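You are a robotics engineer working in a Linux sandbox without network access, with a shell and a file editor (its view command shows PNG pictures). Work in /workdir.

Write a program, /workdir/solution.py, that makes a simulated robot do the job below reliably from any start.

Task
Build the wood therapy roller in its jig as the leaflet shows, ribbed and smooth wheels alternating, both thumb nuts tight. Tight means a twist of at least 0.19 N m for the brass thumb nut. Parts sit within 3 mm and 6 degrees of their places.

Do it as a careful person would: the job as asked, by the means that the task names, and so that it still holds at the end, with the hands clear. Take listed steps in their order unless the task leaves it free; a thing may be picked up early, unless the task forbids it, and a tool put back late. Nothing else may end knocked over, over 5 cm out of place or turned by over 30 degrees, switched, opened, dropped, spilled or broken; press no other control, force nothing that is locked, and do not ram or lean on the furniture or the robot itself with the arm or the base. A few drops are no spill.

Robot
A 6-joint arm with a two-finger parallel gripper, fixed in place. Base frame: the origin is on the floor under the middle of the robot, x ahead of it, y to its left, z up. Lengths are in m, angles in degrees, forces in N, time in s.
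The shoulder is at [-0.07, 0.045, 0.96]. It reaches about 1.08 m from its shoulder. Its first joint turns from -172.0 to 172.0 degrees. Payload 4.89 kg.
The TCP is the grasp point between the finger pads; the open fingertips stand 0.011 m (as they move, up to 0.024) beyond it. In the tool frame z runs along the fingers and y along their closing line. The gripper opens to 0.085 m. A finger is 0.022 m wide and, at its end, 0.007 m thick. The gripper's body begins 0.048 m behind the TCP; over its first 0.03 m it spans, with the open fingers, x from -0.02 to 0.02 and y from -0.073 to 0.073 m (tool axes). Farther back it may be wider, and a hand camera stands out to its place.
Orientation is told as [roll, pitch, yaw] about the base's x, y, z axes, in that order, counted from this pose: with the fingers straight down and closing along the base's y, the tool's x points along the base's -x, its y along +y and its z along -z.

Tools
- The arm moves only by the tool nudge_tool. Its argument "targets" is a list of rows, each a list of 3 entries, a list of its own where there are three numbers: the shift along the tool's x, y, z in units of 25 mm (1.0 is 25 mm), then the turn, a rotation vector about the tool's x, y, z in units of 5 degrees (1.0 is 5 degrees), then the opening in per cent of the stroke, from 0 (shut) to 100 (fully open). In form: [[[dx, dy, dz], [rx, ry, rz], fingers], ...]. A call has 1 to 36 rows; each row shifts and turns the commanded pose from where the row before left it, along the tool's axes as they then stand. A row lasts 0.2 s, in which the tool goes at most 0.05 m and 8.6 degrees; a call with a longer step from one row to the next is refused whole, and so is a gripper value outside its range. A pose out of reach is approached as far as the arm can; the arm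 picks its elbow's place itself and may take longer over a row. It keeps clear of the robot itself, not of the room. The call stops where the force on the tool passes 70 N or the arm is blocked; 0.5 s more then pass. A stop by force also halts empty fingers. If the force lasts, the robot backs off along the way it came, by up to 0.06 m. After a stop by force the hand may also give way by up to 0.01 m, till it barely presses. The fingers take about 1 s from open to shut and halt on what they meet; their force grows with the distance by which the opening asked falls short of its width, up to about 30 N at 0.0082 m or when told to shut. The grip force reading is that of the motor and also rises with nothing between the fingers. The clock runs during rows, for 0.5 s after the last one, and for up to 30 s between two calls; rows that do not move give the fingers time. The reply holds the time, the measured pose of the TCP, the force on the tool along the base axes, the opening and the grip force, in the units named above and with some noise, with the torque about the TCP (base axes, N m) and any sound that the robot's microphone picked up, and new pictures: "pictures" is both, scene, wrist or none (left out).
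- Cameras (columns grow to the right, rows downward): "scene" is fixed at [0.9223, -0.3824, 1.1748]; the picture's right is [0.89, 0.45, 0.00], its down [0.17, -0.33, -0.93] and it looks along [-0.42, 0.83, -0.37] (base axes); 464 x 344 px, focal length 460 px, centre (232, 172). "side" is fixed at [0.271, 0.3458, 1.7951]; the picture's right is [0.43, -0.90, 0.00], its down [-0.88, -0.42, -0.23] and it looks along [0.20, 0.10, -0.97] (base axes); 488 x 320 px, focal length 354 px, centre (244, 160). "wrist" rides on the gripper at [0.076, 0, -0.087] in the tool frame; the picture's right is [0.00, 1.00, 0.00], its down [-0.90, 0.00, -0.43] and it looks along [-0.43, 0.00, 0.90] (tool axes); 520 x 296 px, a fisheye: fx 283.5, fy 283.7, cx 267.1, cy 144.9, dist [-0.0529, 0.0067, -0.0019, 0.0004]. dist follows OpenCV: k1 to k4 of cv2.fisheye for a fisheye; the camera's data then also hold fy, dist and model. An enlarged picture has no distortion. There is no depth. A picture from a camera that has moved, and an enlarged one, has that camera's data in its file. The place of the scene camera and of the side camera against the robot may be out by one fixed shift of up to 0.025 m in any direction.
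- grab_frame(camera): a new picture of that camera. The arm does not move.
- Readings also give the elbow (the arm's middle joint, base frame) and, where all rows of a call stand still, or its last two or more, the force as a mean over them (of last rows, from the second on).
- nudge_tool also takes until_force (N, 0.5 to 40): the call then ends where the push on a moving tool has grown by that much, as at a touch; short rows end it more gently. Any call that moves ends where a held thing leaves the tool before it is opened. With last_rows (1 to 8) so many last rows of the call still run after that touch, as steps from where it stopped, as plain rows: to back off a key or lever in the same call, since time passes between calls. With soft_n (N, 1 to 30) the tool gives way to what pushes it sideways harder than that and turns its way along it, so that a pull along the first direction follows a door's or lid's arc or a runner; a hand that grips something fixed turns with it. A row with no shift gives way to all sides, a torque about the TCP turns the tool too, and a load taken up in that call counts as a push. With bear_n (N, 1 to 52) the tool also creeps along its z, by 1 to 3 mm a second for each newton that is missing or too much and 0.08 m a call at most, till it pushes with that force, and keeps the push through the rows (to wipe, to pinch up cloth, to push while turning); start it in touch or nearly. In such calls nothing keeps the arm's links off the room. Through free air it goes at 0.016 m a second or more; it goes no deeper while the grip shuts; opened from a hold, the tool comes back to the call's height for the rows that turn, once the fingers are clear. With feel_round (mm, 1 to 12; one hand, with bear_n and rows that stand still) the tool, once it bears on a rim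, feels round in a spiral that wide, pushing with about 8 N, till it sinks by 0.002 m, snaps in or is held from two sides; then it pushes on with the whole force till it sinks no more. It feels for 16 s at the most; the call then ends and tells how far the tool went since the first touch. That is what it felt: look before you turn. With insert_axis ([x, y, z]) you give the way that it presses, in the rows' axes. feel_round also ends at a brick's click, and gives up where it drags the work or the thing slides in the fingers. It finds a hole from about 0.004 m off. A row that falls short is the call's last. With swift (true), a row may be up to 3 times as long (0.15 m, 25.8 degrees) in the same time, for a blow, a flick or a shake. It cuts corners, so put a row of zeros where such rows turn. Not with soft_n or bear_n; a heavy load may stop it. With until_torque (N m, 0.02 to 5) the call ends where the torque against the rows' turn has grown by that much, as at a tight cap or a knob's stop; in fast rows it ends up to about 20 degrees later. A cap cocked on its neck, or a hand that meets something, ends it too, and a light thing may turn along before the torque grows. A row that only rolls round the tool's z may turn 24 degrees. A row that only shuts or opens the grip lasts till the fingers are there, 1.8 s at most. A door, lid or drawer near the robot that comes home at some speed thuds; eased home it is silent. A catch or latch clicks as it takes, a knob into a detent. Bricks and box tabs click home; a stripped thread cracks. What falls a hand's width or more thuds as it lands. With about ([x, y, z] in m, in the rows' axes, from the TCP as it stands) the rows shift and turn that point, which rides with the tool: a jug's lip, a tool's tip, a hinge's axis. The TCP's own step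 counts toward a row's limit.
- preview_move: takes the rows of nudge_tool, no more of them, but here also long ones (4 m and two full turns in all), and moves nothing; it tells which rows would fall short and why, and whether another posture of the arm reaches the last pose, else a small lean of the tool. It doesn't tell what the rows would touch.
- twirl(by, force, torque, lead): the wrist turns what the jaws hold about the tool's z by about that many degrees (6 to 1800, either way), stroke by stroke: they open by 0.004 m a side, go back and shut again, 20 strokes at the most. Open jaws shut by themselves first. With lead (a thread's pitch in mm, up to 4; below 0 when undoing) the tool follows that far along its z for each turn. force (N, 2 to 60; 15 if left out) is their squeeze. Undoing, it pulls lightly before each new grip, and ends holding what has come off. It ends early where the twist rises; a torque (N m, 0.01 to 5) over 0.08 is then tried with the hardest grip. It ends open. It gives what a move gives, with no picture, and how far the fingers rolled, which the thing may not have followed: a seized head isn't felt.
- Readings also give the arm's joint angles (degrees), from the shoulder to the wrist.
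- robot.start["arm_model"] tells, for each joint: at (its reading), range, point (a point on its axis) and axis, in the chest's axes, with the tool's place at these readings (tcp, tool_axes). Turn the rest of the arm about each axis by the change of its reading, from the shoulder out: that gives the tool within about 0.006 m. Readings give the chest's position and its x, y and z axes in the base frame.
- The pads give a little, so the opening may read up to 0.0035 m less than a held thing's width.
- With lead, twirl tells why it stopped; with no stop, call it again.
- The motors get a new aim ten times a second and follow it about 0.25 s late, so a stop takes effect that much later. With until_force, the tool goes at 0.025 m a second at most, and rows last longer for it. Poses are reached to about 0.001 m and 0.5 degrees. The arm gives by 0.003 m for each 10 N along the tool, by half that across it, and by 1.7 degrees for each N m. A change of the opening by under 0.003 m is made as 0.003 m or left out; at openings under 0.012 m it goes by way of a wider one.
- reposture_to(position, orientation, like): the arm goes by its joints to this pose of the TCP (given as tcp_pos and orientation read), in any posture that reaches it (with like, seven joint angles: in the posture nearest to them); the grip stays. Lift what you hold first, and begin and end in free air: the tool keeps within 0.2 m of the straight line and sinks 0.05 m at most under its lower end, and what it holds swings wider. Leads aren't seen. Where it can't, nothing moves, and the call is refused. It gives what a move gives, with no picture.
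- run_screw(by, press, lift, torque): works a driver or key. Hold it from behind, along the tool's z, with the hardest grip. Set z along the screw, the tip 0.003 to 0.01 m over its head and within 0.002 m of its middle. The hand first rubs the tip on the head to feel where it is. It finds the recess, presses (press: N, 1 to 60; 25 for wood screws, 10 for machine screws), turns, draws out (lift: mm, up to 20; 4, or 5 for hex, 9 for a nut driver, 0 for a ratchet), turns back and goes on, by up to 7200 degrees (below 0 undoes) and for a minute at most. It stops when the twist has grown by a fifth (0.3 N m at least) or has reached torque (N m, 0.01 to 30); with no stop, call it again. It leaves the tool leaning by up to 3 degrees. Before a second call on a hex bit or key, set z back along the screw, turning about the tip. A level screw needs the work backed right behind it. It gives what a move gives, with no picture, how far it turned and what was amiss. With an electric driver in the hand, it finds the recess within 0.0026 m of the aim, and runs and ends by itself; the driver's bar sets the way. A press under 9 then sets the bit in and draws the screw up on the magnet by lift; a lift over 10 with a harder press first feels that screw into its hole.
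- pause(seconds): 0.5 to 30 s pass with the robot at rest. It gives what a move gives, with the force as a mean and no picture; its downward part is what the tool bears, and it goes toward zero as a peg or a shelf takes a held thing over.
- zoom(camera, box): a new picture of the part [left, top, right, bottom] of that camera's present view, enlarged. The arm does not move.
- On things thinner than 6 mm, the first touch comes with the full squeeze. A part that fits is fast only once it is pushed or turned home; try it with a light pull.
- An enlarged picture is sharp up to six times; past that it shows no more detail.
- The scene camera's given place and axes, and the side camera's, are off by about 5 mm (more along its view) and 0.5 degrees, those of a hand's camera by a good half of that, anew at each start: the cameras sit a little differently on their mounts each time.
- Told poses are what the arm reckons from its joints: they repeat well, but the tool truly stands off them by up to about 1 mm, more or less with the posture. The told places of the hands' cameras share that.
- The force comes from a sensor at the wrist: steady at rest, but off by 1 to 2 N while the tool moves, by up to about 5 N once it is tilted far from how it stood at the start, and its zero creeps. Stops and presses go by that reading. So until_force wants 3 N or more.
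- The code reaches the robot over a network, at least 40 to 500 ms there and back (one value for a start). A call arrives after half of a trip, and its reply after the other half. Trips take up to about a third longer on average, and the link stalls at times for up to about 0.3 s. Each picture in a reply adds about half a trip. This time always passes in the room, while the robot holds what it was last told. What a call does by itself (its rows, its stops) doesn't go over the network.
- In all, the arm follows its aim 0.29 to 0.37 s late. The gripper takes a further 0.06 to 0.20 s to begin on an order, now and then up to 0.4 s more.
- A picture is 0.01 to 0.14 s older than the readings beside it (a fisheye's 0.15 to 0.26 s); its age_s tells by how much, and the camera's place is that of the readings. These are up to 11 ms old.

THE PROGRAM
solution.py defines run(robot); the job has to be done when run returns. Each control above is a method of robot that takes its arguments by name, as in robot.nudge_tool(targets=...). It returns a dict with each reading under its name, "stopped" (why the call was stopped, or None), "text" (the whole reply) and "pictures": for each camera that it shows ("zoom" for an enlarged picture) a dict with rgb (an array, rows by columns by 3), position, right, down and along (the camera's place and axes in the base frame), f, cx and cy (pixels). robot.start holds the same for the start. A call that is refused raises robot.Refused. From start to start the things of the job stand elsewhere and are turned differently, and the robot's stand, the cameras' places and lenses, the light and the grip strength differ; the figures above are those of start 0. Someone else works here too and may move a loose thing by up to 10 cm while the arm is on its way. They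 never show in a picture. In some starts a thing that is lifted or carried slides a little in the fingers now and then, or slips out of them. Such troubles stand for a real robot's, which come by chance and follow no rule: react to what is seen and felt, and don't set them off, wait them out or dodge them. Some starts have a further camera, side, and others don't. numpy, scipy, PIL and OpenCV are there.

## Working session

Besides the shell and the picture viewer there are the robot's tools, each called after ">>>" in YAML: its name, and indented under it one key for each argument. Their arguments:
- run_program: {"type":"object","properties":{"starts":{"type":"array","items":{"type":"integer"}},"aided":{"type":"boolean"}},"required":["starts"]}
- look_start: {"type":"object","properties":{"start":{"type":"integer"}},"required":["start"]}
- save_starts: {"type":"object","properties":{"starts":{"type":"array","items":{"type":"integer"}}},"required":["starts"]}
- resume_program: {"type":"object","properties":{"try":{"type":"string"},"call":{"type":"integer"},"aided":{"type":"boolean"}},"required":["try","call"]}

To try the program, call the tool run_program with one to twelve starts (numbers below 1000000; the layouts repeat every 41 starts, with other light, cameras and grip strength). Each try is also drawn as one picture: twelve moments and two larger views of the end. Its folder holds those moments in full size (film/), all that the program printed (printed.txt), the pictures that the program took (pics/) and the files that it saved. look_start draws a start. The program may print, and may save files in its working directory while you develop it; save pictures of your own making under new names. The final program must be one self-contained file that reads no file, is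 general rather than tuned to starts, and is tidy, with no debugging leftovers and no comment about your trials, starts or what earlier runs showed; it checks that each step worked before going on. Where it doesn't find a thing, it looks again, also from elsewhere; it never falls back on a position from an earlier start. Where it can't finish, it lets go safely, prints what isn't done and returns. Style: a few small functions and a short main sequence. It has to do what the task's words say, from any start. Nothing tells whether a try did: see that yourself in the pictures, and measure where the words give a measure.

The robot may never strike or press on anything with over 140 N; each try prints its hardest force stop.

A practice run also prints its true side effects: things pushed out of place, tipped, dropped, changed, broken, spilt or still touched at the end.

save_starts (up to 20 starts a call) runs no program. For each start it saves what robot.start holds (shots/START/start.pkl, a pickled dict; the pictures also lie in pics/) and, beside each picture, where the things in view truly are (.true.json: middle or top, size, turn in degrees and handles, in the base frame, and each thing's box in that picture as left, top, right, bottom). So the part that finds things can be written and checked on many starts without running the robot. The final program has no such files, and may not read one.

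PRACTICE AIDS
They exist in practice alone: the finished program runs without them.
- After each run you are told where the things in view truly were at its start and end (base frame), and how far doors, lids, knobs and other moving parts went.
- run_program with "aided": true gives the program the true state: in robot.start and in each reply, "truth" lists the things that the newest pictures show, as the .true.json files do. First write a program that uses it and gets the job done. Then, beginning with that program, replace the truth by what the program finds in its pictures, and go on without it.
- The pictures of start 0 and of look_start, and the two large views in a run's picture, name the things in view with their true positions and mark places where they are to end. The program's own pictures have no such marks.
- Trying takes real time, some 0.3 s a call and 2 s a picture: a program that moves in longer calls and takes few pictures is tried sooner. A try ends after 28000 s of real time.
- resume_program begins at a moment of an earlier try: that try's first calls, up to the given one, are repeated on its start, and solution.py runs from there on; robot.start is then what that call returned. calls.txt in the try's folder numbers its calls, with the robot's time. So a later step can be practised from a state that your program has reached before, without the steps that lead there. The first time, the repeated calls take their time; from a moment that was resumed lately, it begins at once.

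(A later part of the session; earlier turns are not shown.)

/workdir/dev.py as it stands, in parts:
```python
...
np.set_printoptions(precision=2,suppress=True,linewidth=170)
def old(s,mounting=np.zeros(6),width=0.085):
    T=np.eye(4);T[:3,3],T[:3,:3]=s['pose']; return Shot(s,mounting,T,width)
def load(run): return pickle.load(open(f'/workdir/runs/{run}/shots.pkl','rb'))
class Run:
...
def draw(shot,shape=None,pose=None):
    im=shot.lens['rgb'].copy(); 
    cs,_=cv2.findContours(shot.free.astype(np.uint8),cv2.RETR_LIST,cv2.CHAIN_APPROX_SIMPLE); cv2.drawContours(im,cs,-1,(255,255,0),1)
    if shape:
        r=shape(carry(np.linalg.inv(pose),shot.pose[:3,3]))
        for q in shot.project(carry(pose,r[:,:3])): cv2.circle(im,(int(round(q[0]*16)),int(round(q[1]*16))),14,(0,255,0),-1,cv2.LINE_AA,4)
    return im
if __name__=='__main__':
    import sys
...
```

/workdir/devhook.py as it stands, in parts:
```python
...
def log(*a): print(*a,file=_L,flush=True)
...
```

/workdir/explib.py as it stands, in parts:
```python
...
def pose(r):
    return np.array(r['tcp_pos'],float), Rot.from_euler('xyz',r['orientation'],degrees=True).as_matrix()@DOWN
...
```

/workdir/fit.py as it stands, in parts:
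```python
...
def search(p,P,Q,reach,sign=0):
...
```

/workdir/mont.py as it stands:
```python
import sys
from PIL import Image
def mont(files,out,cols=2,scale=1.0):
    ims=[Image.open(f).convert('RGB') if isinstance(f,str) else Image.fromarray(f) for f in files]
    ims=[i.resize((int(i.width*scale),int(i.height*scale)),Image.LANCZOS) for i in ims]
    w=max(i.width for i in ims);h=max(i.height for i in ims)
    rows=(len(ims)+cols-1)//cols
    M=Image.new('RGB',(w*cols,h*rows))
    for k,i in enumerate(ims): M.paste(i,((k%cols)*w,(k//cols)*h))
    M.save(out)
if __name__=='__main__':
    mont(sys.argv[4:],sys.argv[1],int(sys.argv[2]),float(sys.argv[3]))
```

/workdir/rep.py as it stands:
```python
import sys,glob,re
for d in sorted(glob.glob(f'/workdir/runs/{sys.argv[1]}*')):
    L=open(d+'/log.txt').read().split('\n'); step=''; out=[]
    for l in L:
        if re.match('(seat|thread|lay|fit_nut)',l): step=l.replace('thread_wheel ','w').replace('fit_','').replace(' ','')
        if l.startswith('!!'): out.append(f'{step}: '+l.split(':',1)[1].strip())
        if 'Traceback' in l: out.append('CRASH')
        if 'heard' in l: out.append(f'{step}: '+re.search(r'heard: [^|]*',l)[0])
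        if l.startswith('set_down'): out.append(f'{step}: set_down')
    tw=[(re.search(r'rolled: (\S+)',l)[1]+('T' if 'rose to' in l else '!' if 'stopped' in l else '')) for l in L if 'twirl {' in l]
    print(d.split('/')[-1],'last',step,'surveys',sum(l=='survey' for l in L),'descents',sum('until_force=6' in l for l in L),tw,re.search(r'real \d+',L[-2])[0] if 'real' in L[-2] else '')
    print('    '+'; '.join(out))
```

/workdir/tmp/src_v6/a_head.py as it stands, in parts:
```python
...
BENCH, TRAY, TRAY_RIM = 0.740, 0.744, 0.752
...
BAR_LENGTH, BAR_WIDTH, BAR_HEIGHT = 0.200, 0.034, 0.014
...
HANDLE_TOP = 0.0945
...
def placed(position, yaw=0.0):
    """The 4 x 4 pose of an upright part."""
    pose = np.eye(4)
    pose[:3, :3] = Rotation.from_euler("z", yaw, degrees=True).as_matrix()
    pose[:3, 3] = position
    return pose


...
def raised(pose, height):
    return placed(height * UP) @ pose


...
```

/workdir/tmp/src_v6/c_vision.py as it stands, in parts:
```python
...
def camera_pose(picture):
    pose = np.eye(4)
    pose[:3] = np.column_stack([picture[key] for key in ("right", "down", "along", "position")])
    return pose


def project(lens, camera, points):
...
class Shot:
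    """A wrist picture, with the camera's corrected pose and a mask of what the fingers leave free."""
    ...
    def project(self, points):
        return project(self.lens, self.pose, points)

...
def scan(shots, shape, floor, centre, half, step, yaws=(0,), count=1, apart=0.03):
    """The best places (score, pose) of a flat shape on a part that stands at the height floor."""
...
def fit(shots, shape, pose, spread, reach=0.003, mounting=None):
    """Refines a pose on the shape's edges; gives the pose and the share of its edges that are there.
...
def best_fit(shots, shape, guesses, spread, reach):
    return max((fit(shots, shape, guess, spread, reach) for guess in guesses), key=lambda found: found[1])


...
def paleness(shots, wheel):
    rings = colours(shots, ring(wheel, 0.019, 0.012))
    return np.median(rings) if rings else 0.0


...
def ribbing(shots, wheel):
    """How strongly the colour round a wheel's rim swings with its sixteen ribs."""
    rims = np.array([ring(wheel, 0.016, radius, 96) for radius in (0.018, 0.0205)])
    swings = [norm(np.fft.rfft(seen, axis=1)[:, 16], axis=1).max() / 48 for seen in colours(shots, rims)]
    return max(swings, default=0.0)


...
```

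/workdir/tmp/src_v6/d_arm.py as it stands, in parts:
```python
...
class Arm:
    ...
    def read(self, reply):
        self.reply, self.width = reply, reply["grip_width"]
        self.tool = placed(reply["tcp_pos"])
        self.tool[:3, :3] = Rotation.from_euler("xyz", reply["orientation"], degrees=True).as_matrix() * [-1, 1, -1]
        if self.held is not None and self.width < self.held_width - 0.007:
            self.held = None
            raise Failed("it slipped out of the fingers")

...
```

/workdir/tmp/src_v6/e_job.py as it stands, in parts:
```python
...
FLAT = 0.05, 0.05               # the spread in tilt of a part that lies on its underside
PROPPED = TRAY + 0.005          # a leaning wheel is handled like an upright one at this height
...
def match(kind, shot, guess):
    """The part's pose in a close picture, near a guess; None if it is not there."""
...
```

```bash
cd /workdir; python rep.py 031; grep -v "^    #" runs/031_start33/log.txt | tail -130 | cut -c1-210 | grep -v "^   paleness" | head -120
```

```text
031_start33 last w32 surveys 15 descents 17 [] real 865
    w23: the fingers missed the ribbed wheel; w32: the ribbed wheel is out of reach; w32: no ribbed wheel is to be seen
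031_start39 last nut3 surveys 7 descents 16 ['1000.0', '900.0', '302.0T', '980.0', '900.0', '776.0T'] real 2310
    w03: the fingers missed the ribbed wheel; w12: it slipped out of the fingers; w23: set_down; nut3: set_down
031_start40 last nut3 surveys 3 descents 19 ['1060.0', '900.0', '226.0T', '1060.0', '900.0', '564.0T'] real 2279
    w32: set_down; nut3: the thumb nut has slid in the fingers; nut3: set_down
  fit match bore_shape [267] [494.1 854.1 740.3 y-0.0 t0.0] q1.00 step [ 1.6  0.6 -2.7] true ribbed pale wheel d=[1.1 2.1] dz=-3.7 yaw-45 tilt0
  fit match bore_shape [267] [494.1 854.1 740.3 y-0.0 t0.0] q1.00 step [ 0.8  1.4 -2.7] true ribbed pale wheel d=[1.1 2.1] dz=-3.7 yaw-45 tilt0
   leaning_wheel None
   ribbing 0.074
  fit inspect bore_shape [267] [493.1 852.1 744.0 y-0.0 t0.0] q1.00 step [-1.  -1.9 -0. ] true ribbed pale wheel d=[0.1 0.1] dz=-0.0 yaw-45 tilt0
survey
  fit match bore_shape [282] [493.3 854.3 740.7 y-0.0 t0.0] q1.00 step [ 0.2  2.2 -3.2] true ribbed pale wheel d=[0.3 2.3] dz=-3.3 yaw-45 tilt0
  fit match bore_shape [282] [493.3 854.3 740.7 y-0.0 t0.0] q1.00 step [ 0.2  2.6 -3.2] true ribbed pale wheel d=[0.3 2.3] dz=-3.3 yaw-45 tilt0
  fit look_again bore_shape [267, 282] [493.1 852.1 743.9 y-0.0 t0.0] q1.00 step [-0.  -0.  -0.1] true ribbed pale wheel d=[0.1 0.1] dz=-0.1 yaw-45 tilt0
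!! FAILED in thread_wheel : the fingers missed the ribbed wheel
recover
  fit jig_in_place jig_shape [290] [639.7 522.2 740.3 y38.9 t0.0] q0.64 step [-0.1 -0.1  0.3] true roller jig d=[0.7 0.2] dz=0.3 yaw39 tilt0
survey
  fit measure_frame tips_shape [300, 302] [640.8 521.0 755.2 y-141.0 t0.4] q0.70 step [-0.   1.7  0.2] true roller frame d=[ 0.8 -1. ] dz=0.2 yaw-141 tilt0
thread_wheel 2 3
   candidates [(610, 868), (443, 806)]
  fit match bore_shape [315] [611.9 872.1 739.0 y-0.0 t0.0] q1.00 step [ 2.4  3.6 -4. ] true ribbed pale wheel d=[0.9 1.1] dz=-1.0 yaw23 tilt0
  fit match bore_shape [315] [612.0 872.3 738.7 y-0.0 t0.0] q1.00 step [ 2.1  3.  -4.3] true ribbed pale wheel d=[1.  1.3] dz=-1.3 yaw23 tilt0
   leaning_wheel None
   ribbing 0.040
  fit match bore_shape [319] [443.9 805.5 741.2 y-0.0 t0.0] q1.00 step [ 0.9 -0.  -1.8] true ribbed pale wheel d=[0.9 1.5] dz=-2.8 yaw-36 tilt0
  fit match bore_shape [319] [443.9 805.4 741.3 y0.0 t0.0] q1.00 step [ 0.1  0.3 -1.7] true ribbed pale wheel d=[0.9 1.4] dz=-2.7 yaw-36 tilt0
   leaning_wheel None
   ribbing 0.166
  fit inspect bore_shape [319] [443.5 804.7 744.0 y0.0 t0.0] q1.00 step [-0.4 -0.7 -0. ] true ribbed pale wheel d=[0.5 0.7] dz=-0.0 yaw-36 tilt0
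  fit match bore_shape [324] [444.9 804.4 740.8 y-0.0 t0.0] q1.00 step [ 1.4 -0.4 -3.1] true ribbed pale wheel d=[1.9 0.4] dz=-3.2 yaw-36 tilt0
  fit match bore_shape [324] [444.9 804.4 740.9 y-0.0 t0.0] q1.00 step [ 1.7 -0.3 -3.1] true ribbed pale wheel d=[1.9 0.4] dz=-3.1 yaw-36 tilt0
  fit look_again bore_shape [319, 324] [443.5 804.8 743.7 y0.0 t0.0] q1.00 step [-0.   0.1 -0.3] true ribbed pale wheel d=[0.5 0.8] dz=-0.3 yaw-36 tilt0
  fit measure_held bore_shape [328] [443.3 804.7 743.4 y-15.5 t0.6] q1.00 step [-0.1  0.2 -0.1] true ribbed pale wheel d=[ 0.3 -0.3] dz=-0.6 yaw-36 tilt0
  fit jig_in_place jig_shape [333] [639.4 521.7 740.5 y38.9 t0.0] q0.48 step [-0.7 -0.3  0.5] true roller jig d=[ 0.4 -0.3] dz=0.5 yaw39 tilt0
  fit measure_held bore_shape [334] [579.5 472.0 896.1 y39.0 t0.4] q1.00 step [ 0. -0. -0.] true ribbed pale wheel d=[ 0.5 -0. ] dz=-0.9 yaw18 tilt0
  fit measure_held bore_shape [334] [579.5 472.0 896.1 y39.0 t0.4] q1.00 step [ 0. -0.  4.] true ribbed pale wheel d=[ 0.5 -0. ] dz=-0.9 yaw18 tilt0
  fit measure_held bore_shape [334] [579.5 472.0 896.1 y39.0 t0.4] q1.00 step [ 0.  -0.  -4.1] true ribbed pale wheel d=[ 0.5 -0. ] dz=-0.9 yaw18 tilt0
  fit thread_wheel tips_shape [339] [641.0 522.4 755.2 y-140.9 t0.0] q0.87 step [-0.9 -0.3  0. ] true roller frame d=[1.  0.4] dz=0.2 yaw-141 tilt0
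   wheel_on_top True
thread_wheel 3 1
   candidates [(546, 776), (606, 750)]
  fit match smooth_shape [345] [547.3 775.3 743.0 y-0.0 t0.0] q1.00 step [ 0.8 -0.2 -0. ] true smooth dark wheel d=[1.3 1.3] dz=-1.0 yaw-140 tilt0
  fit match smooth_shape [345] [547.3 775.4 742.8 y0.0 t0.0] q0.98 step [-0.8 -0.9 -0.2] true smooth dark wheel d=[1.3 1.4] dz=-1.2 yaw-140 tilt0
   leaning_wheel None
   ribbing 0.003
  fit inspect smooth_shape [345] [547.0 774.9 744.0 y-0.0 t0.0] q1.00 step [-0.3 -0.4 -0. ] true smooth dark wheel d=[1.  0.9] dz=-0.0 yaw-140 tilt0
  fit match smooth_shape [353] [546.9 774.5 743.8 y-0.0 t0.0] q0.90 step [-0.1 -0.4 -0.1] true smooth dark wheel d=[0.9 0.5] dz=-0.2 yaw-140 tilt0
  fit match smooth_shape [353] [546.9 774.5 743.8 y-0.0 t0.0] q0.88 step [-1.7 -1.3 -0.2] true smooth dark wheel d=[0.9 0.5] dz=-0.2 yaw-140 tilt0
  fit look_again smooth_shape [345, 353] [547.0 774.8 743.9 y-0.0 t0.0] q0.90 step [ 0.  -0.2 -0. ] true smooth dark wheel d=[1.  0.8] dz=-0.1 yaw-140 tilt0
  fit measure_held smooth_shape [357] [546.7 775.0 743.5 y27.9 t0.5] q0.97 step [-0.1  0.3 -0.2] true smooth dark wheel d=[0.7 0. ] dz=-0.5 yaw-140 tilt0
  fit jig_in_place jig_shape [364] [639.1 521.5 740.2 y38.8 t0.0] q0.46 step [-1.  -0.2  0.2] true roller jig d=[ 0.1 -0.5] dz=0.2 yaw39 tilt0
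  fit measure_held smooth_shape [365] [661.0 538.4 882.4 y38.9 t0.4] q0.92 step [-0. -0.  0.] true smooth dark wheel d=[0.  0.4] dz=-0.6 yaw-129 tilt0
  fit measure_held smooth_shape [365] [661.0 538.4 882.5 y38.9 t0.4] q0.92 step [-0. -0.  4.] true smooth dark wheel d=[0.  0.4] dz=-0.5 yaw-129 tilt0
  fit measure_held smooth_shape [365] [661.0 538.4 882.4 y38.9 t0.4] q0.92 step [-0. -0. -4.] true smooth dark wheel d=[0.  0.4] dz=-0.6 yaw-129 tilt0
  fit thread_wheel tips_shape [370] [640.9 522.2 755.3 y-140.8 t0.0] q0.69 step [0.2 0.1 0. ] true roller frame d=[0.9 0.2] dz=0.3 yaw-141 tilt0
   wheel_on_top True
thread_wheel 3 2
survey
   candidates []
survey
   candidates [(610, 868), (605, 862)]
  fit match bore_shape [407] [611.6 872.0 738.7 y-0.0 t0.0] q1.00 step [ 2.1  3.5 -4.3] true ribbed pale wheel d=[0.6 1. ] dz=-1.3 yaw23 tilt0
  fit match bore_shape [407] [611.7 872.1 738.5 y0.0 t0.0] q1.00 step [ 2.2  3.2 -4.5] true ribbed pale wheel d=[0.7 1.1] dz=-1.5 yaw23 tilt0
   leaning_wheel None
   ribbing 0.039
  fit match bore_shape [420] [605.0 862.5 743.0 y0.0 t0.0] q0.00 step [0. 0. 0.] true ribbed pale wheel d=[-6.  -8.5] dz=3.0 yaw23 tilt0
  fit match bore_shape [420] [611.9 872.0 738.8 y-0.0 t0.0] q1.00 step [ 2.1  3.1 -4.2] true ribbed pale wheel d=[0.9 1. ] dz=-1.2 yaw23 tilt0
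   leaning_wheel None
   ribbing 0.035
survey
   candidates [(611, 870)]
  fit match bore_shape [446] [612.1 872.4 738.2 y-0.0 t0.0] q1.00 step [ 1.1  2.4 -4.8] true ribbed pale wheel d=[1.1 1.4] dz=-1.8 yaw23 tilt0
  fit match bore_shape [446] [611.9 872.1 738.7 y-0.0 t0.0] q1.00 step [ 2.1  3.3 -4.3] true ribbed pale wheel d=[0.9 1.1] dz=-1.3 yaw23 tilt0
   leaning_wheel None
   ribbing 0.037
survey
   candidates [(606, 750), (605, 746), (610, 868), (790, 774), (786, 768)]
  fit match bore_shape [465] [605.5 747.7 747.9 y0.0 t0.0] q0.83 step [-1.  -2.3  4.9] true smooth dark wheel d=[-1.5 -2.3] dz=3.9 yaw148 tilt0
  fit match bore_shape [465] [605.5 747.7 747.9 y-0.0 t0.0] q0.85 step [-1.4 -1.9  4.9] true smooth dark wheel d=[-1.5 -2.3] dz=3.9 yaw148 tilt0
   leaning_wheel None
   ribbing 0.005
  fit match bore_shape [471] [604.7 746.6 743.3 y-0.0 t0.0] q0.06 step [-0.3  1.1  0.3] true smooth dark wheel d=[-2.3 -3.4] dz=-0.7 yaw148 tilt0
  fit match bore_shape [471] [605.2 747.5 749.5 y-0.0 t0.0] q0.88 step [-1.8 -2.4  6.5] true smooth dark wheel d=[-1.8 -2.5] dz=5.5 yaw148 tilt0
   leaning_wheel None
   ribbing 0.008
  fit match bore_shape [485] [611.8 872.2 738.8 y-0.0 t0.0] q1.00 step [ 2.3  3.7 -4.2] true ribbed pale wheel d=[0.8 1.2] dz=-1.2 yaw23 tilt0
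  fit match bore_shape [485] [611.9 872.4 738.6 y0.0 t0.0] q1.00 step [ 2.   3.5 -4.4] true ribbed pale wheel d=[0.9 1.4] dz=-1.4 yaw23 tilt0
   leaning_wheel None
   ribbing 0.039
  fit match bore_shape [501] [790.7 771.6 742.7 y0.0 t0.0] q0.33 step [ 1.2 -2.4 -0.3] true smooth dark wheel d=[183.7  21.6] dz=-1.3 yaw148 tilt0
  fit match bore_shape [501] [799.2 802.9 742.8 y0.0 t0.0] q0.54 step [-0.7  0.5 -0.2] true smooth dark wheel d=[192.2  52.9] dz=-1.2 yaw148 tilt0
   leaning_wheel None
   ribbing 0.060
  fit inspect bore_shape [501] [797.6 802.1 744.0 y0.0 t0.0] q0.56 step [-1.7 -0.8  0. ] true smooth dark wheel d=[190.6  52.1] dz=0.0 yaw148 tilt0
!! FAILED in thread_wheel : the ribbed wheel is out of reach
recover
  fit jig_in_place jig_shape [778] [639.7 522.4 740.5 y38.8 t0.0] q0.63 step [0.  0.1 0.5] true roller jig d=[0.7 0.4] dz=0.5 yaw39 tilt0
survey
  fit measure_frame tips_shape [788, 790] [640.4 522.3 755.6 y-140.9 t0.2] q0.67 step [-0.5  0.4  0.6] true roller frame d=[0.4 0.3] dz=0.6 yaw-141 tilt0
thread_wheel 3 2
   candidates []
survey
   candidates []
survey
   candidates []
survey
   candidates [(610, 868), (605, 861)]
  fit match bore_shape [839] [612.0 872.0 738.4 y-0.0 t0.0] q1.00 step [ 2.5  3.5 -4.6] true ribbed pale wheel d=[1. 1.] dz=-1.6 yaw23 tilt0
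  fit match bore_shape [839] [612.0 872.1 738.2 y-0.0 t0.0] q1.00 step [ 2.1  3.2 -4.8] true ribbed pale wheel d=[1.  1.1] dz=-1.8 yaw23 tilt0
   leaning_wheel None
   ribbing 0.041
  fit match bore_shape [852] [605.0 861.0 743.0 y0.0 t0.0] q0.00 step [0. 0. 0.] true ribbed pale wheel d=[ -6. -10.] dz=3.0 yaw23 tilt0
  fit match bore_shape [852] [611.9 872.4 738.6 y-0.0 t0.0] q1.00 step [ 2.1  3.  -4.4] true ribbed pale wheel d=[0.9 1.4] dz=-1.4 yaw23 tilt0
   leaning_wheel None
   ribbing 0.037
survey
   candidates [(606, 750), (606, 746), (610, 868)]
  fit match bore_shape [871] [605.6 748.3 747.8 y-0.0 t0.0] q0.83 step [-0.9 -1.7  4.8] true smooth dark wheel d=[-1.4 -1.7] dz=3.8 yaw148 tilt0
  fit match bore_shape [871] [605.6 748.4 747.6 y0.0 t0.0] q0.83 step [-1.3 -2.   4.6] true smooth dark wheel d=[-1.4 -1.6] dz=3.6 yaw148 tilt0
   leaning_wheel None
   ribbing 0.008
  fit match bore_shape [877] [604.9 747.3 749.9 y0.0 t0.0] q0.85 step [-1.6  1.8  6.9] true smooth dark wheel d=[-2.1 -2.7] dz=5.9 yaw148 tilt0
  fit match bore_shape [877] [605.1 747.5 749.3 y-0.0 t0.0] q0.85 step [-1.8 -2.4  6.3] true smooth dark wheel d=[-1.9 -2.5] dz=5.3 yaw148 tilt0
   leaning_wheel None
```

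```bash
cd /workdir && grep -h "fit run_down" runs/031_start39/log.txt | cut -c1-200 | tail -30; cat rep.py
```

```text
  fit run_down nut_shape [441] [728.2 345.4 866.4 y141.5 t0.1] q0.30 step [-0.2  0.2  1.9] true brass thumb nut d=[ 0.2 -0.6] dz=-3.6 yaw-73 tilt0
  fit run_down nut_shape [441] [728.1 345.2 869.8 y141.5 t0.1] q1.00 step [-0.3  0.4  1.3] true brass thumb nut d=[ 0.1 -0.8] dz=-0.2 yaw-73 tilt0
  fit run_down nut_shape [441] [728.1 345.2 869.8 y141.5 t0.1] q1.00 step [-0.3  0.4 -2.7] true brass thumb nut d=[ 0.1 -0.8] dz=-0.2 yaw-73 tilt0
  fit run_down nut_shape [443] [728.1 346.9 867.9 y141.5 t0.1] q0.78 step [ 0.8 -0.9  3.4] true brass thumb nut d=[0.1 0.9] dz=0.9 yaw6 tilt0
  fit run_down nut_shape [443] [728.1 346.9 867.9 y141.5 t0.1] q0.79 step [ 0.8 -0.9 -0.6] true brass thumb nut d=[0.1 0.9] dz=0.9 yaw6 tilt0
  fit run_down nut_shape [443] [728.0 345.8 874.5 y141.5 t0.1] q0.12 step [0.2 0.  2. ] true brass thumb nut d=[ 0.  -0.2] dz=7.5 yaw6 tilt0
  fit run_down nut_shape [445] [727.9 346.6 865.5 y141.5 t0.1] q0.79 step [ 0.8 -0.5  0.9] true brass thumb nut d=[-0.1  0.6] dz=0.5 yaw-174 tilt0
  fit run_down nut_shape [445] [727.9 346.6 865.5 y141.5 t0.1] q0.79 step [ 0.8 -0.5 -3. ] true brass thumb nut d=[-0.1  0.6] dz=0.5 yaw-174 tilt0
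  fit run_down nut_shape [445] [728.3 345.6 873.0 y141.5 t0.1] q0.14 step [-0.2  0.   0.5] true brass thumb nut d=[ 0.3 -0.4] dz=8.0 yaw-174 tilt0
  fit run_down nut_shape [447] [727.3 345.1 863.3 y141.5 t0.1] q0.99 step [ 0.2  1.  -1.2] true brass thumb nut d=[ 0.3 -0.9] dz=-0.7 yaw-112 tilt0
  fit run_down nut_shape [447] [727.3 345.0 863.3 y141.5 t0.1] q0.95 step [ 0.2  1.1 -5.2] true brass thumb nut d=[ 0.3 -1. ] dz=-0.7 yaw-112 tilt0
  fit run_down nut_shape [447] [728.3 345.8 873.4 y141.5 t0.1] q0.14 step [-0.1 -0.1  0.9] true brass thumb nut d=[ 1.3 -0.2] dz=9.4 yaw-112 tilt0
  fit run_down nut_shape [519] [605.8 443.9 862.2 y141.5 t0.1] q0.29 step [-0.   0.2 -1.7] true smooth dark wheel d=[-0.2 -0.1] dz=33.2 yaw-176 tilt0
  fit run_down nut_shape [519] [605.6 444.2 871.2 y141.5 t0.1] q0.80 step [0.3 0.1 3.3] true smooth dark wheel d=[-0.4  0.2] dz=42.2 yaw-176 tilt0
  fit run_down nut_shape [519] [605.6 444.2 871.3 y141.5 t0.1] q0.80 step [ 0.4  0.1 -0.6] true smooth dark wheel d=[-0.4  0.2] dz=42.3 yaw-176 tilt0
  fit run_down nut_shape [521] [606.4 444.3 864.1 y141.5 t0.1] q0.40 step [-0.2 -0.5  0.2] true smooth dark wheel d=[0.4 1.3] dz=35.1 yaw-176 tilt0
  fit run_down nut_shape [521] [604.6 443.1 867.4 y141.5 t0.1] q0.96 step [ 0.4  1.6 -0.5] true smooth dark wheel d=[-1.4  0.1] dz=38.4 yaw-176 tilt0
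  fit run_down nut_shape [521] [604.6 443.1 867.5 y141.5 t0.1] q0.96 step [ 0.4  1.5 -4.4] true smooth dark wheel d=[-1.4  0.1] dz=38.5 yaw-176 tilt0
  fit run_down nut_shape [523] [604.9 443.0 865.3 y141.5 t0.1] q0.95 step [0.1 1.5 1.4] true smooth dark wheel d=[-1.1 -0. ] dz=36.3 yaw-176 tilt0
  fit run_down nut_shape [523] [604.9 443.0 865.3 y141.5 t0.1] q0.95 step [ 0.1  1.5 -2.6] true smooth dark wheel d=[-1.1 -0. ] dz=36.3 yaw-176 tilt0
  fit run_down nut_shape [523] [605.0 443.1 865.4 y141.5 t0.1] q0.96 step [ 0.2  1.4 -6.4] true smooth dark wheel d=[-1.   0.1] dz=36.4 yaw-176 tilt0
  fit run_down nut_shape [525] [605.8 443.6 863.6 y141.5 t0.1] q0.75 step [-0.2  0.5 -0.2] true smooth dark wheel d=[-0.2 -0.4] dz=34.6 yaw-177 tilt0
  fit run_down nut_shape [525] [605.8 443.6 863.6 y141.5 t0.1] q0.76 step [-0.2  0.4 -4.3] true smooth dark wheel d=[-0.2 -0.4] dz=34.6 yaw-177 tilt0
  fit run_down nut_shape [525] [606.2 444.1 872.3 y141.5 t0.1] q0.11 step [-0.2 -0.2  0.4] true smooth dark wheel d=[0.2 0.1] dz=43.3 yaw-177 tilt0
import sys,glob,re
for d in sorted(glob.glob(f'/workdir/runs/{sys.argv[1]}*')):
    L=open(d+'/log.txt').read().split('\n'); step=''; out=[]
    for l in L:
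        if re.match('(seat|thread|lay|fit_nut)',l): step=l.replace('thread_wheel ','w').replace('fit_','').replace(' ','')
        if l.startswith('!!'): out.append(f'{step}: '+l.split(':',1)[1].strip())
        if 'Traceback' in l: out.append('CRASH')
        if 'heard' in l: out.append(f'{step}: '+re.search(r'heard: [^|]*',l)[0])
        if l.startswith('set_down'): out.append(f'{step}: set_down')
    tw=[(re.search(r'rolled: (\S+)',l)[1]+('T' if 'rose to' in l else '!' if 'stopped' in l else '')) for l in L if 'twirl {' in l]
    print(d.split('/')[-1],'last',step,'surveys',sum(l=='survey' for l in L),'descents',sum('until_force=6' in l for l in L),tw,re.search(r'real \d+',L[-2])[0] if 'real' in L[-2] else '')
    print('    '+'; '.join(out))
```

```bash
cd /workdir && ls runs | awk -F_ '{print $1}' | uniq -c | tr '\n' ' '; echo; ls runs/*/meta.pkl | awk -F'[/_]' '{print $2}' | uniq -c | tr '\n' ' '; echo; du -sh runs; df -h /workdir | tail -1; nproc; cat > mk_insp.py <<'E'
# collect all 'inspect' close pictures of wheels with their truth
from dev import *
import sys,os
D=[]
for d in sorted(glob.glob('runs/0*/meta.pkl')):
    name=d.split('/')[1]
    if int(name[:3])<17: continue
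    R=Run(name); files=[p for p in sorted(glob.glob(R.dir+'/pics/*.png')) if '/000_' not in p]
    if len(files)!=len(R.meta): print('skip',name,len(files),len(R.meta)); continue
    idx=dict(zip(sorted(R.meta),files))
    by={}
    for f in R.fits:
        if f['who']=='match' and f['shape'] in('bore_shape','smooth_shape'): by.setdefault(f['n'][0],[]).append(f)
    for n,F in by.items():
        m=R.meta[n]
        if m['width']<0.075: continue
        b=max(F,key=lambda f:f['q'])
        T=[t for t in b['truth'] if 'wheel' in t['name'] and norm(np.array(t['centre'][:2])-b['pose'][:2,3])<0.012 and t['centre'][2]<0.775]
        D.append(dict(run=name,n=n,file=idx[n],meta=m,shape=b['shape'],guess=F[0]['prior'],pose=b['pose'],q=b['q'],aided=bool(b['truth']),true=T[0] if T else None))
pickle.dump(D,open('tmp/insp.pkl','wb')); print(len(D),sum(d['aided'] for d in D))
E
python mk_insp.py
```

```text
      1 002       1 003       1 004       8 005       1 006       1 007       1 008       2 009       1 010       4 011       8 012       8 013       1 014      10 015      10 016       4 017       1 018      12 019      12 020      10 021       4 022       3 023      10 024       4 025       8 026       6 027       4 028       1 029      11 030       3 031 
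      1 008       2 009       1 010       4 011       8 012       8 013       1 014      10 015      10 016       4 017       1 018      12 019      12 020      10 021       4 022       3 023      10 024       4 025       8 026       6 027       4 028       1 029       3 031 
2.0G	runs
/dev/vda        252G  3.4G   78G   5% /
2
skip 017_start45 0 118
skip 017_start50 0 108
skip 017_start56 0 176
skip 017_start60 0 119
skip 018_start56 0 121
skip 019_start0 0 14
skip 019_start1 0 14
skip 019_start10 0 14
skip 019_start11 0 14
skip 019_start2 0 14
skip 019_start3 0 14
skip 019_start4 0 14
skip 019_start5 0 14
skip 019_start6 0 14
skip 019_start7 0 14
skip 019_start8 0 14
skip 019_start9 0 10
skip 020_start1 0 14
skip 020_start12 0 14
skip 020_start13 0 14
skip 020_start14 0 14
skip 020_start17 0 14
skip 020_start2 0 14
skip 020_start3 0 14
skip 020_start4 0 14
skip 020_start5 0 14
skip 020_start6 0 14
skip 020_start7 0 14
skip 020_start8 0 14
skip 021_start13 0 16
skip 021_start14 0 14
skip 021_start16 0 14
skip 021_start2 0 15
skip 021_start3 0 14
skip 021_start4 0 16
skip 021_start5 0 15
skip 021_start6 0 16
skip 021_start7 0 14
skip 021_start8 0 14
skip 022_start4 0 50
skip 022_start5 0 50
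skip 022_start6 0 32
skip 022_start8 0 31
skip 023_start4 0 53
skip 023_start5 0 51
skip 023_start7 0 57
skip 024_start20 0 122
skip 024_start21 0 145
skip 024_start22 0 137
skip 024_start23 0 114
skip 024_start24 0 152
skip 024_start25 0 123
skip 024_start26 0 132
skip 024_start27 0 123
skip 024_start28 0 158
skip 024_start29 0 137
skip 025_start12 92 91
skip 025_start4 150 149
skip 025_start5 98 97
skip 025_start7 147 146
330 330
```

```bash
cd /workdir && mkdir -p keep && cp -r runs/030_start33 runs/030_start39 runs/030_start40 keep/ && for r in runs/026* runs/027* runs/028* runs/029* runs/031*; do cp -rl $r keep/ ; done; for s in 30 31 32 34 35 36 37 38; do cp -rl runs/030_start$s keep/; done; du -sh keep; python - <<'E'
import glob,re,numpy as np
V={}
for f in sorted(glob.glob('runs/0*/log.txt')):
    last=None
    for l in open(f):
        if l.startswith('  fit match'): last=l
        m=re.match(r'\s+ribbing (\S+)',l)
        if m and last:
            t=re.search(r'true (\w+) .*d=\[\s*(\S+)\s+(\S+?)\s*\]',last)
            k=(t[1] if t and abs(float(t[2]))+abs(float(t[3]))<40 else 'none' if t else 'unaided '+last.split()[2])
            V.setdefault(k,[]).append(float(m[1]))
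for k,v in V.items():
    v=np.sort(v); print(k,len(v),v[:12],np.median(v),v[-12:])
E
```

```text
1.5G	keep
ribbed 484 [0.035 0.035 0.037 0.037 0.039 0.039 0.04  0.04  0.041 0.074 0.079 0.104] 0.207 [0.372 0.374 0.377 0.383 0.384 0.388 0.392 0.408 0.42  0.429 0.43  0.437]
smooth 461 [0.002 0.002 0.002 0.002 0.002 0.003 0.003 0.003 0.003 0.003 0.003 0.003] 0.007 [0.032 0.033 0.036 0.041 0.043 0.045 0.048 0.063 0.081 0.113 0.113 0.125]
none 7 [0.016 0.018 0.021 0.023 0.023 0.032 0.06 ] 0.023 [0.016 0.018 0.021 0.023 0.023 0.032 0.06 ]
unaided bore_shape 71 [0.082 0.098 0.119 0.125 0.185 0.185 0.187 0.19  0.19  0.191 0.195 0.197] 0.217 [0.244 0.246 0.252 0.255 0.281 0.315 0.355 0.366 0.372 0.387 0.463 0.566]
unaided smooth_shape 66 [0.002 0.003 0.003 0.003 0.003 0.004 0.004 0.004 0.004 0.004 0.004 0.004] 0.007 [0.011 0.011 0.012 0.013 0.013 0.013 0.014 0.014 0.015 0.015 0.017 0.017]
```

```bash
cd /workdir && cat > t40.py <<'E'
from dev import *
from multiprocessing import Pool
D=pickle.load(open('tmp/insp.pkl','rb'))
def shot_of(d):
    m=d['meta']; return Shot(dict(m,rgb=cv2.imread(d['file'].replace('/runs/','/keep/'))[...,::-1].copy()),m['mounting'],m['tool'],m['width'])
def one(d):
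    s=shot_of(d); p=d['pose']
    r=best_fit([s],whole_ribbed_shape,[p@placed(0,y) for y in (0,7.5,15)],(1,1,2,1,1,8),0.002)[1]
    m=fit([s],whole_smooth_shape,p,(1,1,2,1,1,0.01),0.002)[1]
    return r,m,ribbing([s],p),paleness([s],p)
if __name__=='__main__':
    D=[d for d in D if d['q']>0.5]
    with Pool(2) as P: R=P.map(one,D)
    pickle.dump(list(zip(D,R)),open('tmp/t40.pkl','wb'))
    G={}
    for d,r in zip(D,R):
        t=d['true']; k=(t['name'][:6]+(' flat' if t['tilt']<3 or t['tilt']>177 else ' lean') if t else 'none',d['shape'])
        G.setdefault(k,[]).append((*r,d['q']))
    for k,v in sorted(G.items()):
        v=np.array(v); print(k,len(v))
        for j,n in enumerate(('ribq','smoq','ribbing','pale','q')): print('    ',n,np.percentile(v[:,j],[0,2,10,50,90,98,100]).round(3).tolist())
E
time python t40.py
```

```text
('none', 'bore_shape') 1
     ribq [0.216, 0.216, 0.216, 0.216, 0.216, 0.216, 0.216]
     smoq [0.281, 0.281, 0.281, 0.281, 0.281, 0.281, 0.281]
     ribbing [0.032, 0.032, 0.032, 0.032, 0.032, 0.032, 0.032]
     pale [4.866, 4.866, 4.866, 4.866, 4.866, 4.866, 4.866]
     q [0.542, 0.542, 0.542, 0.542, 0.542, 0.542, 0.542]
('ribbed flat', 'bore_shape') 138
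     ribq [0.636, 0.648, 0.792, 0.852, 0.909, 0.932, 0.943]
     smoq [0.562, 0.583, 0.625, 0.688, 0.74, 0.792, 0.833]
     ribbing [0.035, 0.037, 0.14, 0.203, 0.235, 0.27, 0.376]
     pale [4.667, 4.74, 4.813, 4.963, 5.145, 5.202, 5.333]
     q [0.792, 1.0, 1.0, 1.0, 1.0, 1.0, 1.0]
('ribbed lean', 'bore_shape') 19
     ribq [0.455, 0.459, 0.466, 0.568, 0.695, 0.705, 0.705]
     smoq [0.458, 0.466, 0.488, 0.521, 0.573, 0.58, 0.583]
     ribbing [0.086, 0.089, 0.096, 0.161, 0.184, 0.193, 0.198]
     pale [4.673, 4.69, 4.729, 4.824, 5.062, 5.146, 5.19]
     q [0.729, 0.774, 0.871, 1.0, 1.0, 1.0, 1.0]
('smooth flat', 'bore_shape') 4
     ribq [0.5, 0.501, 0.507, 0.523, 0.531, 0.533, 0.534]
     smoq [0.802, 0.802, 0.802, 0.812, 0.838, 0.842, 0.844]
     ribbing [0.005, 0.006, 0.006, 0.008, 0.01, 0.01, 0.01]
     pale [4.315, 4.315, 4.317, 4.333, 4.364, 4.371, 4.373]
     q [0.833, 0.835, 0.84, 0.854, 0.869, 0.874, 0.875]
('smooth flat', 'smooth_shape') 135
     ribq [0.386, 0.398, 0.409, 0.455, 0.541, 0.648, 0.659]
     smoq [0.625, 0.674, 0.698, 0.729, 0.792, 0.895, 0.969]
     ribbing [0.002, 0.003, 0.004, 0.007, 0.014, 0.019, 0.063]
     pale [3.883, 4.0, 4.112, 4.297, 4.478, 4.572, 4.582]
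     q [0.771, 0.841, 1.0, 1.0, 1.0, 1.0, 1.0]
('smooth lean', 'smooth_shape') 19
     ribq [0.307, 0.311, 0.318, 0.409, 0.502, 0.526, 0.534]
     smoq [0.354, 0.358, 0.398, 0.51, 0.579, 0.604, 0.604]
     ribbing [0.003, 0.004, 0.005, 0.009, 0.015, 0.019, 0.02]
     pale [3.865, 3.883, 3.938, 4.105, 4.312, 4.42, 4.425]
     q [0.521, 0.528, 0.558, 0.812, 0.962, 0.992, 1.0]
real	0m19.575s
user	0m35.008s
sys	0m0.810s
```

```bash
cd /workdir && cat >> dev.py <<'E'

class Final:
    """a run of the final build, with the mounting of a dev twin"""
    def __init__(s,name,twin=None):
        s.dir=f'/workdir/keep/{name}'
        c=[l.split() for l in open(s.dir+'/calls.txt')]
        n=[int(l[0]) for l in c if l[0].isdigit() and l[-1] in('zoom','grab_frame')]
        s.files=dict(zip(n,[p for p in sorted(glob.glob(s.dir+'/pics/*.png')) if '/000_' not in p]))
        meta,s.fits=pickle.load(open(f'/workdir/keep/{twin}/meta.pkl','rb'))
        m=meta[max(meta)]; s.mounting=m['mounting']; s.eye=inv(m['tool'])@camera_pose(m)
        s.fish=[m for m in meta.values() if 'dist' in m][0]
    def shot(s,n,width=0.085):
        j=json.load(open(s.files[n][:-4]+'.json')); j={k:np.array(v) if isinstance(v,list) else v for k,v in j.items()}
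        j['rgb']=cv2.imread(s.files[n])[...,::-1].copy()
        return Shot(j,s.mounting,camera_pose(j)@inv(s.eye),width)
E
python - <<'E'
s=open('/workdir/dev.py').read()
i=s.index("if __name__=='__main__':"); j=s.index('\nclass Final')
open('/workdir/dev.py','w').write(s[:i]+s[j:]+s[i:j])
E
cat > t41.py <<'E'
from dev import *
F=Final('030_start39','031_start39')
st=[f for f in F.fits if f['who']=='fit_nut' and f['shape']=='stud_shape'][-1]
print(st['pose'][:3,3])
shots=[F.shot(n) for n in (442,444)]
stud,q=fit(shots,stud_shape,st['pose'],(2,2,0.5,*FLAT,0.01),0.002); print(stud[:3,3]*1e3,q)
seat=raised(stud,HANDLE_TOP+BAR_HEIGHT); ims=[]
for n in (486,488,490):
    s=F.shot(n,0.0335)
    for h in (0,0.002,0.004,0.006,0.008):
        p,q=fit([s],nut_shape,raised(seat,h),(0.3,0.5,3,*FLAT,0.01),0.002); print(n,h,(p-seat)[:3,3]*1e3,round(q,2))
    p,q=best_fit([s],nut_shape,[raised(seat,h) for h in (0,0.004,0.008)],(0.3,0.5,3,*FLAT,0.01),0.002)
    ims.append(draw(s,nut_shape,p))
mont(ims,'tmp/a.png',3,0.85)
E
python t41.py
```

```text
[0.61 0.44 0.76]
[606.69 443.49 755.46] 0.8181818181818182
486 0 [ 0.11  0.54 -1.64] 0.35
486 0.002 [-0.12  0.13  5.02] 0.4
486 0.004 [-0.51 -0.17  7.02] 0.84
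486 0.006 [-0.47 -0.18  6.97] 0.8
486 0.008 [-0.49 -0.17  7.01] 0.82
488 0 [ 0.12  0.02 -1.42] 0.45
488 0.002 [-1.98 -0.44  3.23] 0.98
488 0.004 [-1.97 -0.41  3.28] 0.98
488 0.006 [-1.96 -0.39  3.3 ] 0.98
488 0.008 [-1.97 -0.42  3.28] 0.98
490 0 [-1.15 -0.13  0.44] 0.36
490 0.002 [-1.69  0.16  0.98] 0.48
490 0.004 [-1.09  0.11  1.6 ] 0.4
490 0.006 [-0.96  0.46  3.37] 0.4
490 0.008 [-0.31  0.07  9.33] 0.32
```

View /workdir/tmp/a.png

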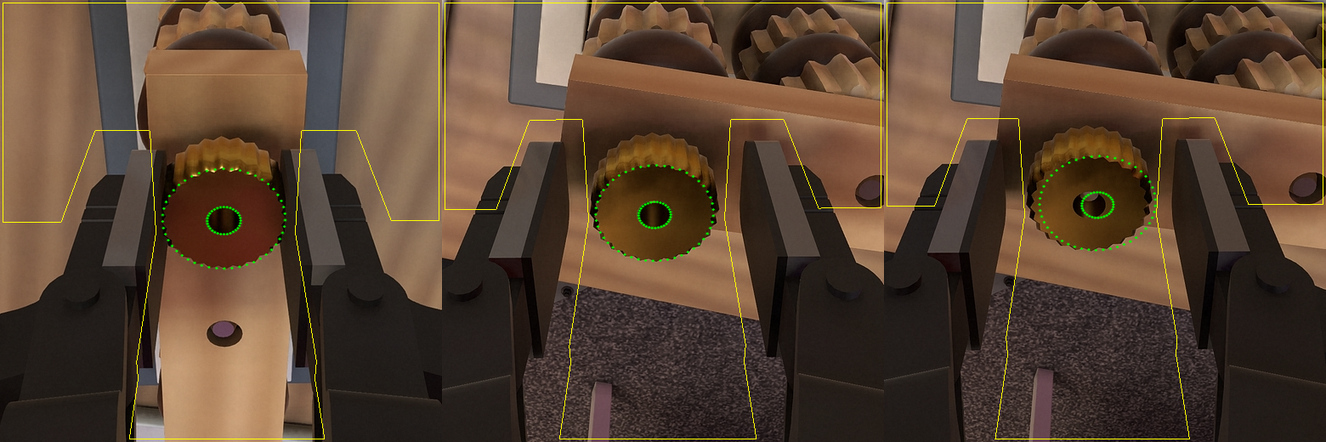

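```bash
cd /workdir && cat > t42.py <<'E'
from dev import *
F=Final('030_start40','031_start40')
P=np.array([0.499,0.777,0.758]); ims=[]
groups=[(317,319,321,323),(329,331,333,335,337,339),(341,343,345,347,349,351),(353,355,357,359,361,363),(367,369,371,373,375,377)]
for g in groups:
    V=[F.shot(n) for n in g]
    for fl in (TRAY-0.001,PROPPED):
        print(g,fl,[(round(s,2),(p[:2,3]*1e3).round().tolist()) for s,p in scan(V,wheel_shape,fl,P[:2],0.08,0.0015,count=3,apart=0.018)])
    if g in groups[1:4]:
      for s in V:
        u,v=s.project(P).round().astype(int); im=cv2.copyMakeBorder(s.lens['rgb'],600,600,600,600,cv2.BORDER_CONSTANT)
        h=int(s.lens['f']*0.07/norm(P-s.pose[:3,3])); u,v=np.clip([u,v],-400,900)
        ims.append(cv2.resize(im[v+600-h:v+600+h,u+600-h:u+600+h],(200,200),interpolation=cv2.INTER_CUBIC))
mont(ims,'tmp/a.png',6,1)
E
python t42.py
```

```text
(317, 319, 321, 323) 0.743 [(np.float64(0.84), [480.0, 720.0]), (np.float64(0.33), [498.0, 753.0]), (np.float64(0.24), [475.0, 786.0])]
(317, 319, 321, 323) 0.749 [(np.float64(0.75), [480.0, 714.0]), (np.float64(0.33), [498.0, 748.0]), (np.float64(0.26), [500.0, 780.0])]
(329, 331, 333, 335, 337, 339) 0.743 [(np.float64(0.84), [481.0, 720.0]), (np.float64(0.29), [486.0, 759.0]), (np.float64(0.27), [514.0, 744.0])]
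(329, 331, 333, 335, 337, 339) 0.749 [(np.float64(0.73), [480.0, 714.0]), (np.float64(0.31), [496.0, 748.0]), (np.float64(0.28), [500.0, 778.0])]
(341, 343, 345, 347, 349, 351) 0.743 [(np.float64(0.83), [480.0, 720.0]), (np.float64(0.31), [512.0, 746.0]), (np.float64(0.28), [486.0, 759.0])]
(341, 343, 345, 347, 349, 351) 0.749 [(np.float64(0.75), [480.0, 714.0]), (np.float64(0.31), [500.0, 778.0]), (np.float64(0.28), [426.0, 813.0])]
(353, 355, 357, 359, 361, 363) 0.743 [(np.float64(0.84), [480.0, 720.0]), (np.float64(0.29), [487.0, 758.0]), (np.float64(0.28), [512.0, 746.0])]
(353, 355, 357, 359, 361, 363) 0.749 [(np.float64(0.75), [480.0, 714.0]), (np.float64(0.23), [500.0, 780.0]), (np.float64(0.22), [511.0, 738.0])]
(367, 369, 371, 373, 375, 377) 0.743 [(np.float64(0.82), [480.0, 720.0]), (np.float64(0.29), [487.0, 759.0]), (np.float64(0.27), [514.0, 746.0])]
(367, 369, 371, 373, 375, 377) 0.749 [(np.float64(0.71), [480.0, 714.0]), (np.float64(0.29), [496.0, 748.0]), (np.float64(0.27), [500.0, 778.0])]
```

View /workdir/tmp/a.png

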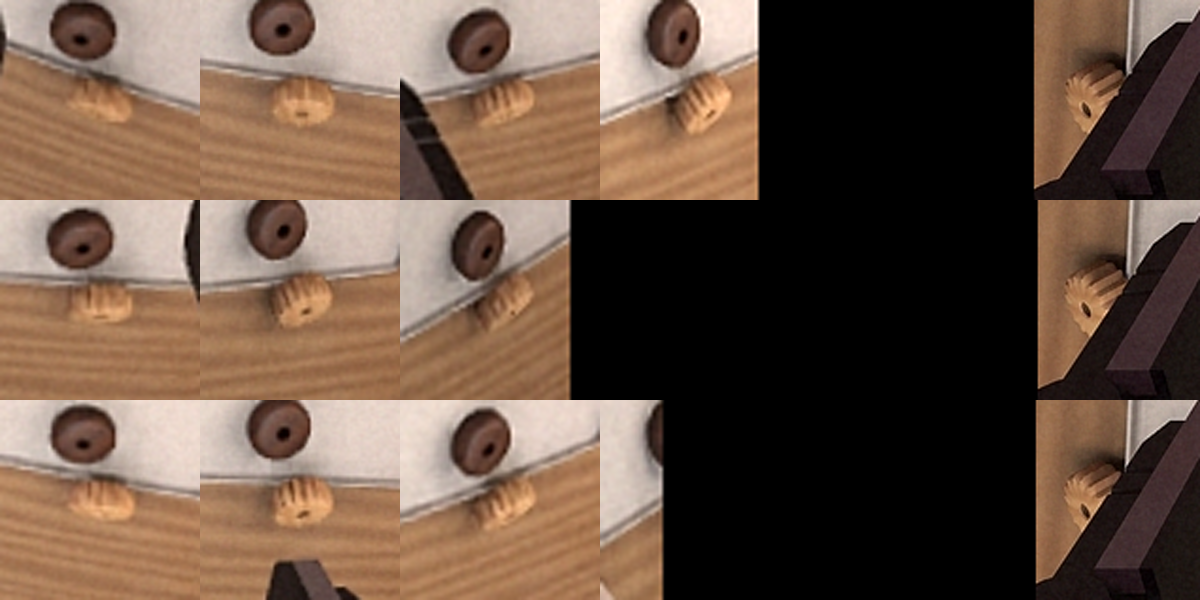

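```bash
cd /workdir && cat > margins.py <<'E'
import glob,re,sys,numpy as np
V={}
for f in sorted(glob.glob('runs/0*/log.txt')):
    run=f.split('/')[1]
    if int(run[:3])<int(sys.argv[1]): continue
    G={}
    for l in open(f):
        m=re.match(r'  fit (\w+) (\w+) (\[[\d, ]*\]) .* q(\S+) step',l)
        if m: G[m[1],m[2],m[3]]=max(G.get((m[1],m[2],m[3]),0),float(m[4]))
    for (w,s,n),q in G.items(): V.setdefault((w,s),[]).append((q,run[:3]+'_'+run[9:],n))
for k,v in sorted(V.items()):
    v.sort(); print(k,len(v),'med',v[len(v)//2][0],' '.join(f'{q}@{r}{n[:11] if i<2 else ""}' for i,(q,r,n) in enumerate(v[:6])))
E
python margins.py 15
```

```text
('find_jig', 'jig_shape') 102 med 0.99 0.54@018_56[3, 5, 7, 9 0.8@020_2[2, 4, 6, 8 0.81@019_2 0.81@021_2 0.85@016_51 0.87@024_25
('fit_nut', 'stud_shape') 95 med 0.93 0.64@016_51[483, 485] 0.66@016_47[337, 339] 0.68@016_51 0.7@015_19 0.7@016_50 0.73@031_40
('grasp', 'bar_shape') 38 med 0.92 0.61@024_26[347, 352] 0.71@024_24[348, 351] 0.77@016_43 0.77@016_49 0.79@016_48 0.82@024_25
('grasp', 'bore_shape') 275 med 1.0 0.52@025_7[258, 261] 0.53@025_7[356, 359] 0.53@025_7 0.55@025_7 0.55@025_7 0.59@025_4
('grasp', 'frame_shape') 94 med 0.71 0.58@019_9[16, 19] 0.6@016_50[16, 19] 0.61@019_8 0.62@021_8 0.63@020_8 0.63@026_6
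('grasp', 'nut_shape') 92 med 0.83 0.53@016_51[503, 506] 0.6@016_50[318, 321] 0.69@018_56 0.7@017_56 0.7@018_56 0.71@023_5
('grasp', 'smooth_shape') 249 med 0.9 0.58@016_50[269, 274] 0.6@016_50[96, 99] 0.61@024_28 0.62@024_22 0.64@016_46 0.65@016_45
('inspect', 'bore_shape') 406 med 1.0 0.52@026_11[82] 0.56@031_33[501] 0.67@025_7 0.69@025_7 0.69@025_7 0.71@025_7
('inspect', 'nut_shape') 116 med 0.84 0.53@015_11[368] 0.74@016_44[427] 0.74@024_26 0.74@028_12 0.75@015_12 0.75@017_56
('inspect', 'smooth_shape') 372 med 1.0 0.31@028_7[595] 0.33@028_7[429] 0.33@028_7 0.35@028_7 0.35@028_7 0.35@028_7
('jig_in_place', 'jig_shape') 825 med 0.5 0.33@021_3[31] 0.33@027_17[426] 0.36@028_3 0.36@029_7 0.37@015_14 0.37@015_17
('lay_bar', 'bar_shape') 40 med 0.9 0.49@016_51[406, 408] 0.79@024_26[367, 369] 0.82@016_45 0.83@024_25 0.84@015_19 0.84@016_48
('long_parts', 'bar_shape') 13 med 0.87 0.73@023_4[2, 4, 6, 8 0.77@023_5[2, 4, 6, 8 0.77@024_23 0.79@024_25 0.84@024_27 0.86@024_29
('long_parts', 'frame_shape') 56 med 0.71 0.33@022_4[36, 38, 40 0.36@022_6[44, 46, 48 0.36@022_8 0.38@022_6 0.39@022_8 0.41@022_4
('look_again', 'bar_shape') 6 med 0.96 0.87@028_12[517, 522] 0.91@028_3[575, 580] 0.95@031_40 0.96@028_4 0.96@031_39 0.98@029_7
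('look_again', 'bore_shape') 112 med 1.0 0.64@027_3[286, 289] 0.64@027_9[166, 169] 0.66@027_19 0.67@027_9 0.67@028_3 0.68@027_6
('look_again', 'frame_shape') 14 med 0.72 0.66@028_12[16, 19] 0.7@027_14[16, 19] 0.7@027_3 0.7@031_39 0.71@027_6 0.71@031_33
('look_again', 'nut_shape') 18 med 0.87 0.76@028_12[586, 600] 0.76@029_7[472, 478] 0.78@028_12 0.78@028_4 0.8@028_4 0.8@031_40
('look_again', 'smooth_shape') 107 med 0.89 0.58@028_12[222, 225] 0.6@031_33[122, 125] 0.61@027_3 0.61@028_3 0.67@027_9 0.68@027_19
('match', 'bar_shape') 88 med 0.95 0.74@016_48[304] 0.79@024_25[310] 0.8@028_12 0.81@016_49 0.84@015_12 0.88@016_48
('match', 'bore_shape') 855 med 1.0 0@031_39[334] 0.15@027_6[250] 0.17@015_18 0.17@016_59 0.17@024_28 0.17@025_5
('match', 'frame_shape') 245 med 0.72 0.06@022_5[106] 0.06@022_5[108] 0.14@022_5 0.14@022_5 0.15@022_4 0.16@022_5
('match', 'nut_shape') 239 med 0.86 0.05@024_22[401] 0.06@015_12[427] 0.06@015_14 0.09@015_18 0.09@016_51 0.09@018_56
('match', 'smooth_shape') 774 med 0.98 0@024_21[185] 0@024_22[180] 0@027_14 0@027_3 0.04@015_15 0.04@027_19
('measure_frame', 'tips_shape') 71 med 0.83 0.67@031_33[788, 790] 0.68@027_19[160, 162] 0.69@017_56 0.7@027_19 0.7@031_33 0.74@017_60
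('measure_frame', 'uprights_shape') 75 med 0.73 0.56@016_51[44, 46] 0.59@016_45[34, 36] 0.61@021_2 0.61@022_8 0.61@027_19 0.62@015_19
('measure_held', 'bar_shape') 79 med 0.95 0.86@016_48[314] 0.86@024_25[317] 0.88@016_48 0.88@024_25 0.9@015_12 0.9@015_17
('measure_held', 'bore_shape') 785 med 1.0 0.29@025_7[265] 0.35@025_7[115] 0.35@025_7 0.44@025_7 0.46@025_4 0.46@025_4
('measure_held', 'frame_shape') 254 med 0.78 0.39@017_56[30] 0.41@017_45[30] 0.43@017_50 0.45@017_56 0.45@017_60 0.49@017_56
('measure_held', 'nut_shape') 190 med 0.91 0.75@015_14[415] 0.76@024_20[379] 0.77@015_1 0.77@015_11 0.77@016_43 0.77@016_46
('measure_held', 'smooth_shape') 616 med 0.91 0.21@016_48[212] 0.41@017_60[239] 0.54@016_51 0.59@016_48 0.6@015_16 0.61@015_19
('run_down', 'nut_shape') 319 med 0.91 0.26@017_56[423] 0.29@017_45[304] 0.29@017_56 0.72@017_45 0.72@024_20 0.72@024_20
('thread_wheel', 'tips_shape') 573 med 0.85 0.53@024_20[101] 0.53@027_9[484] 0.57@015_1 0.57@024_20 0.59@015_1 0.6@024_20
```

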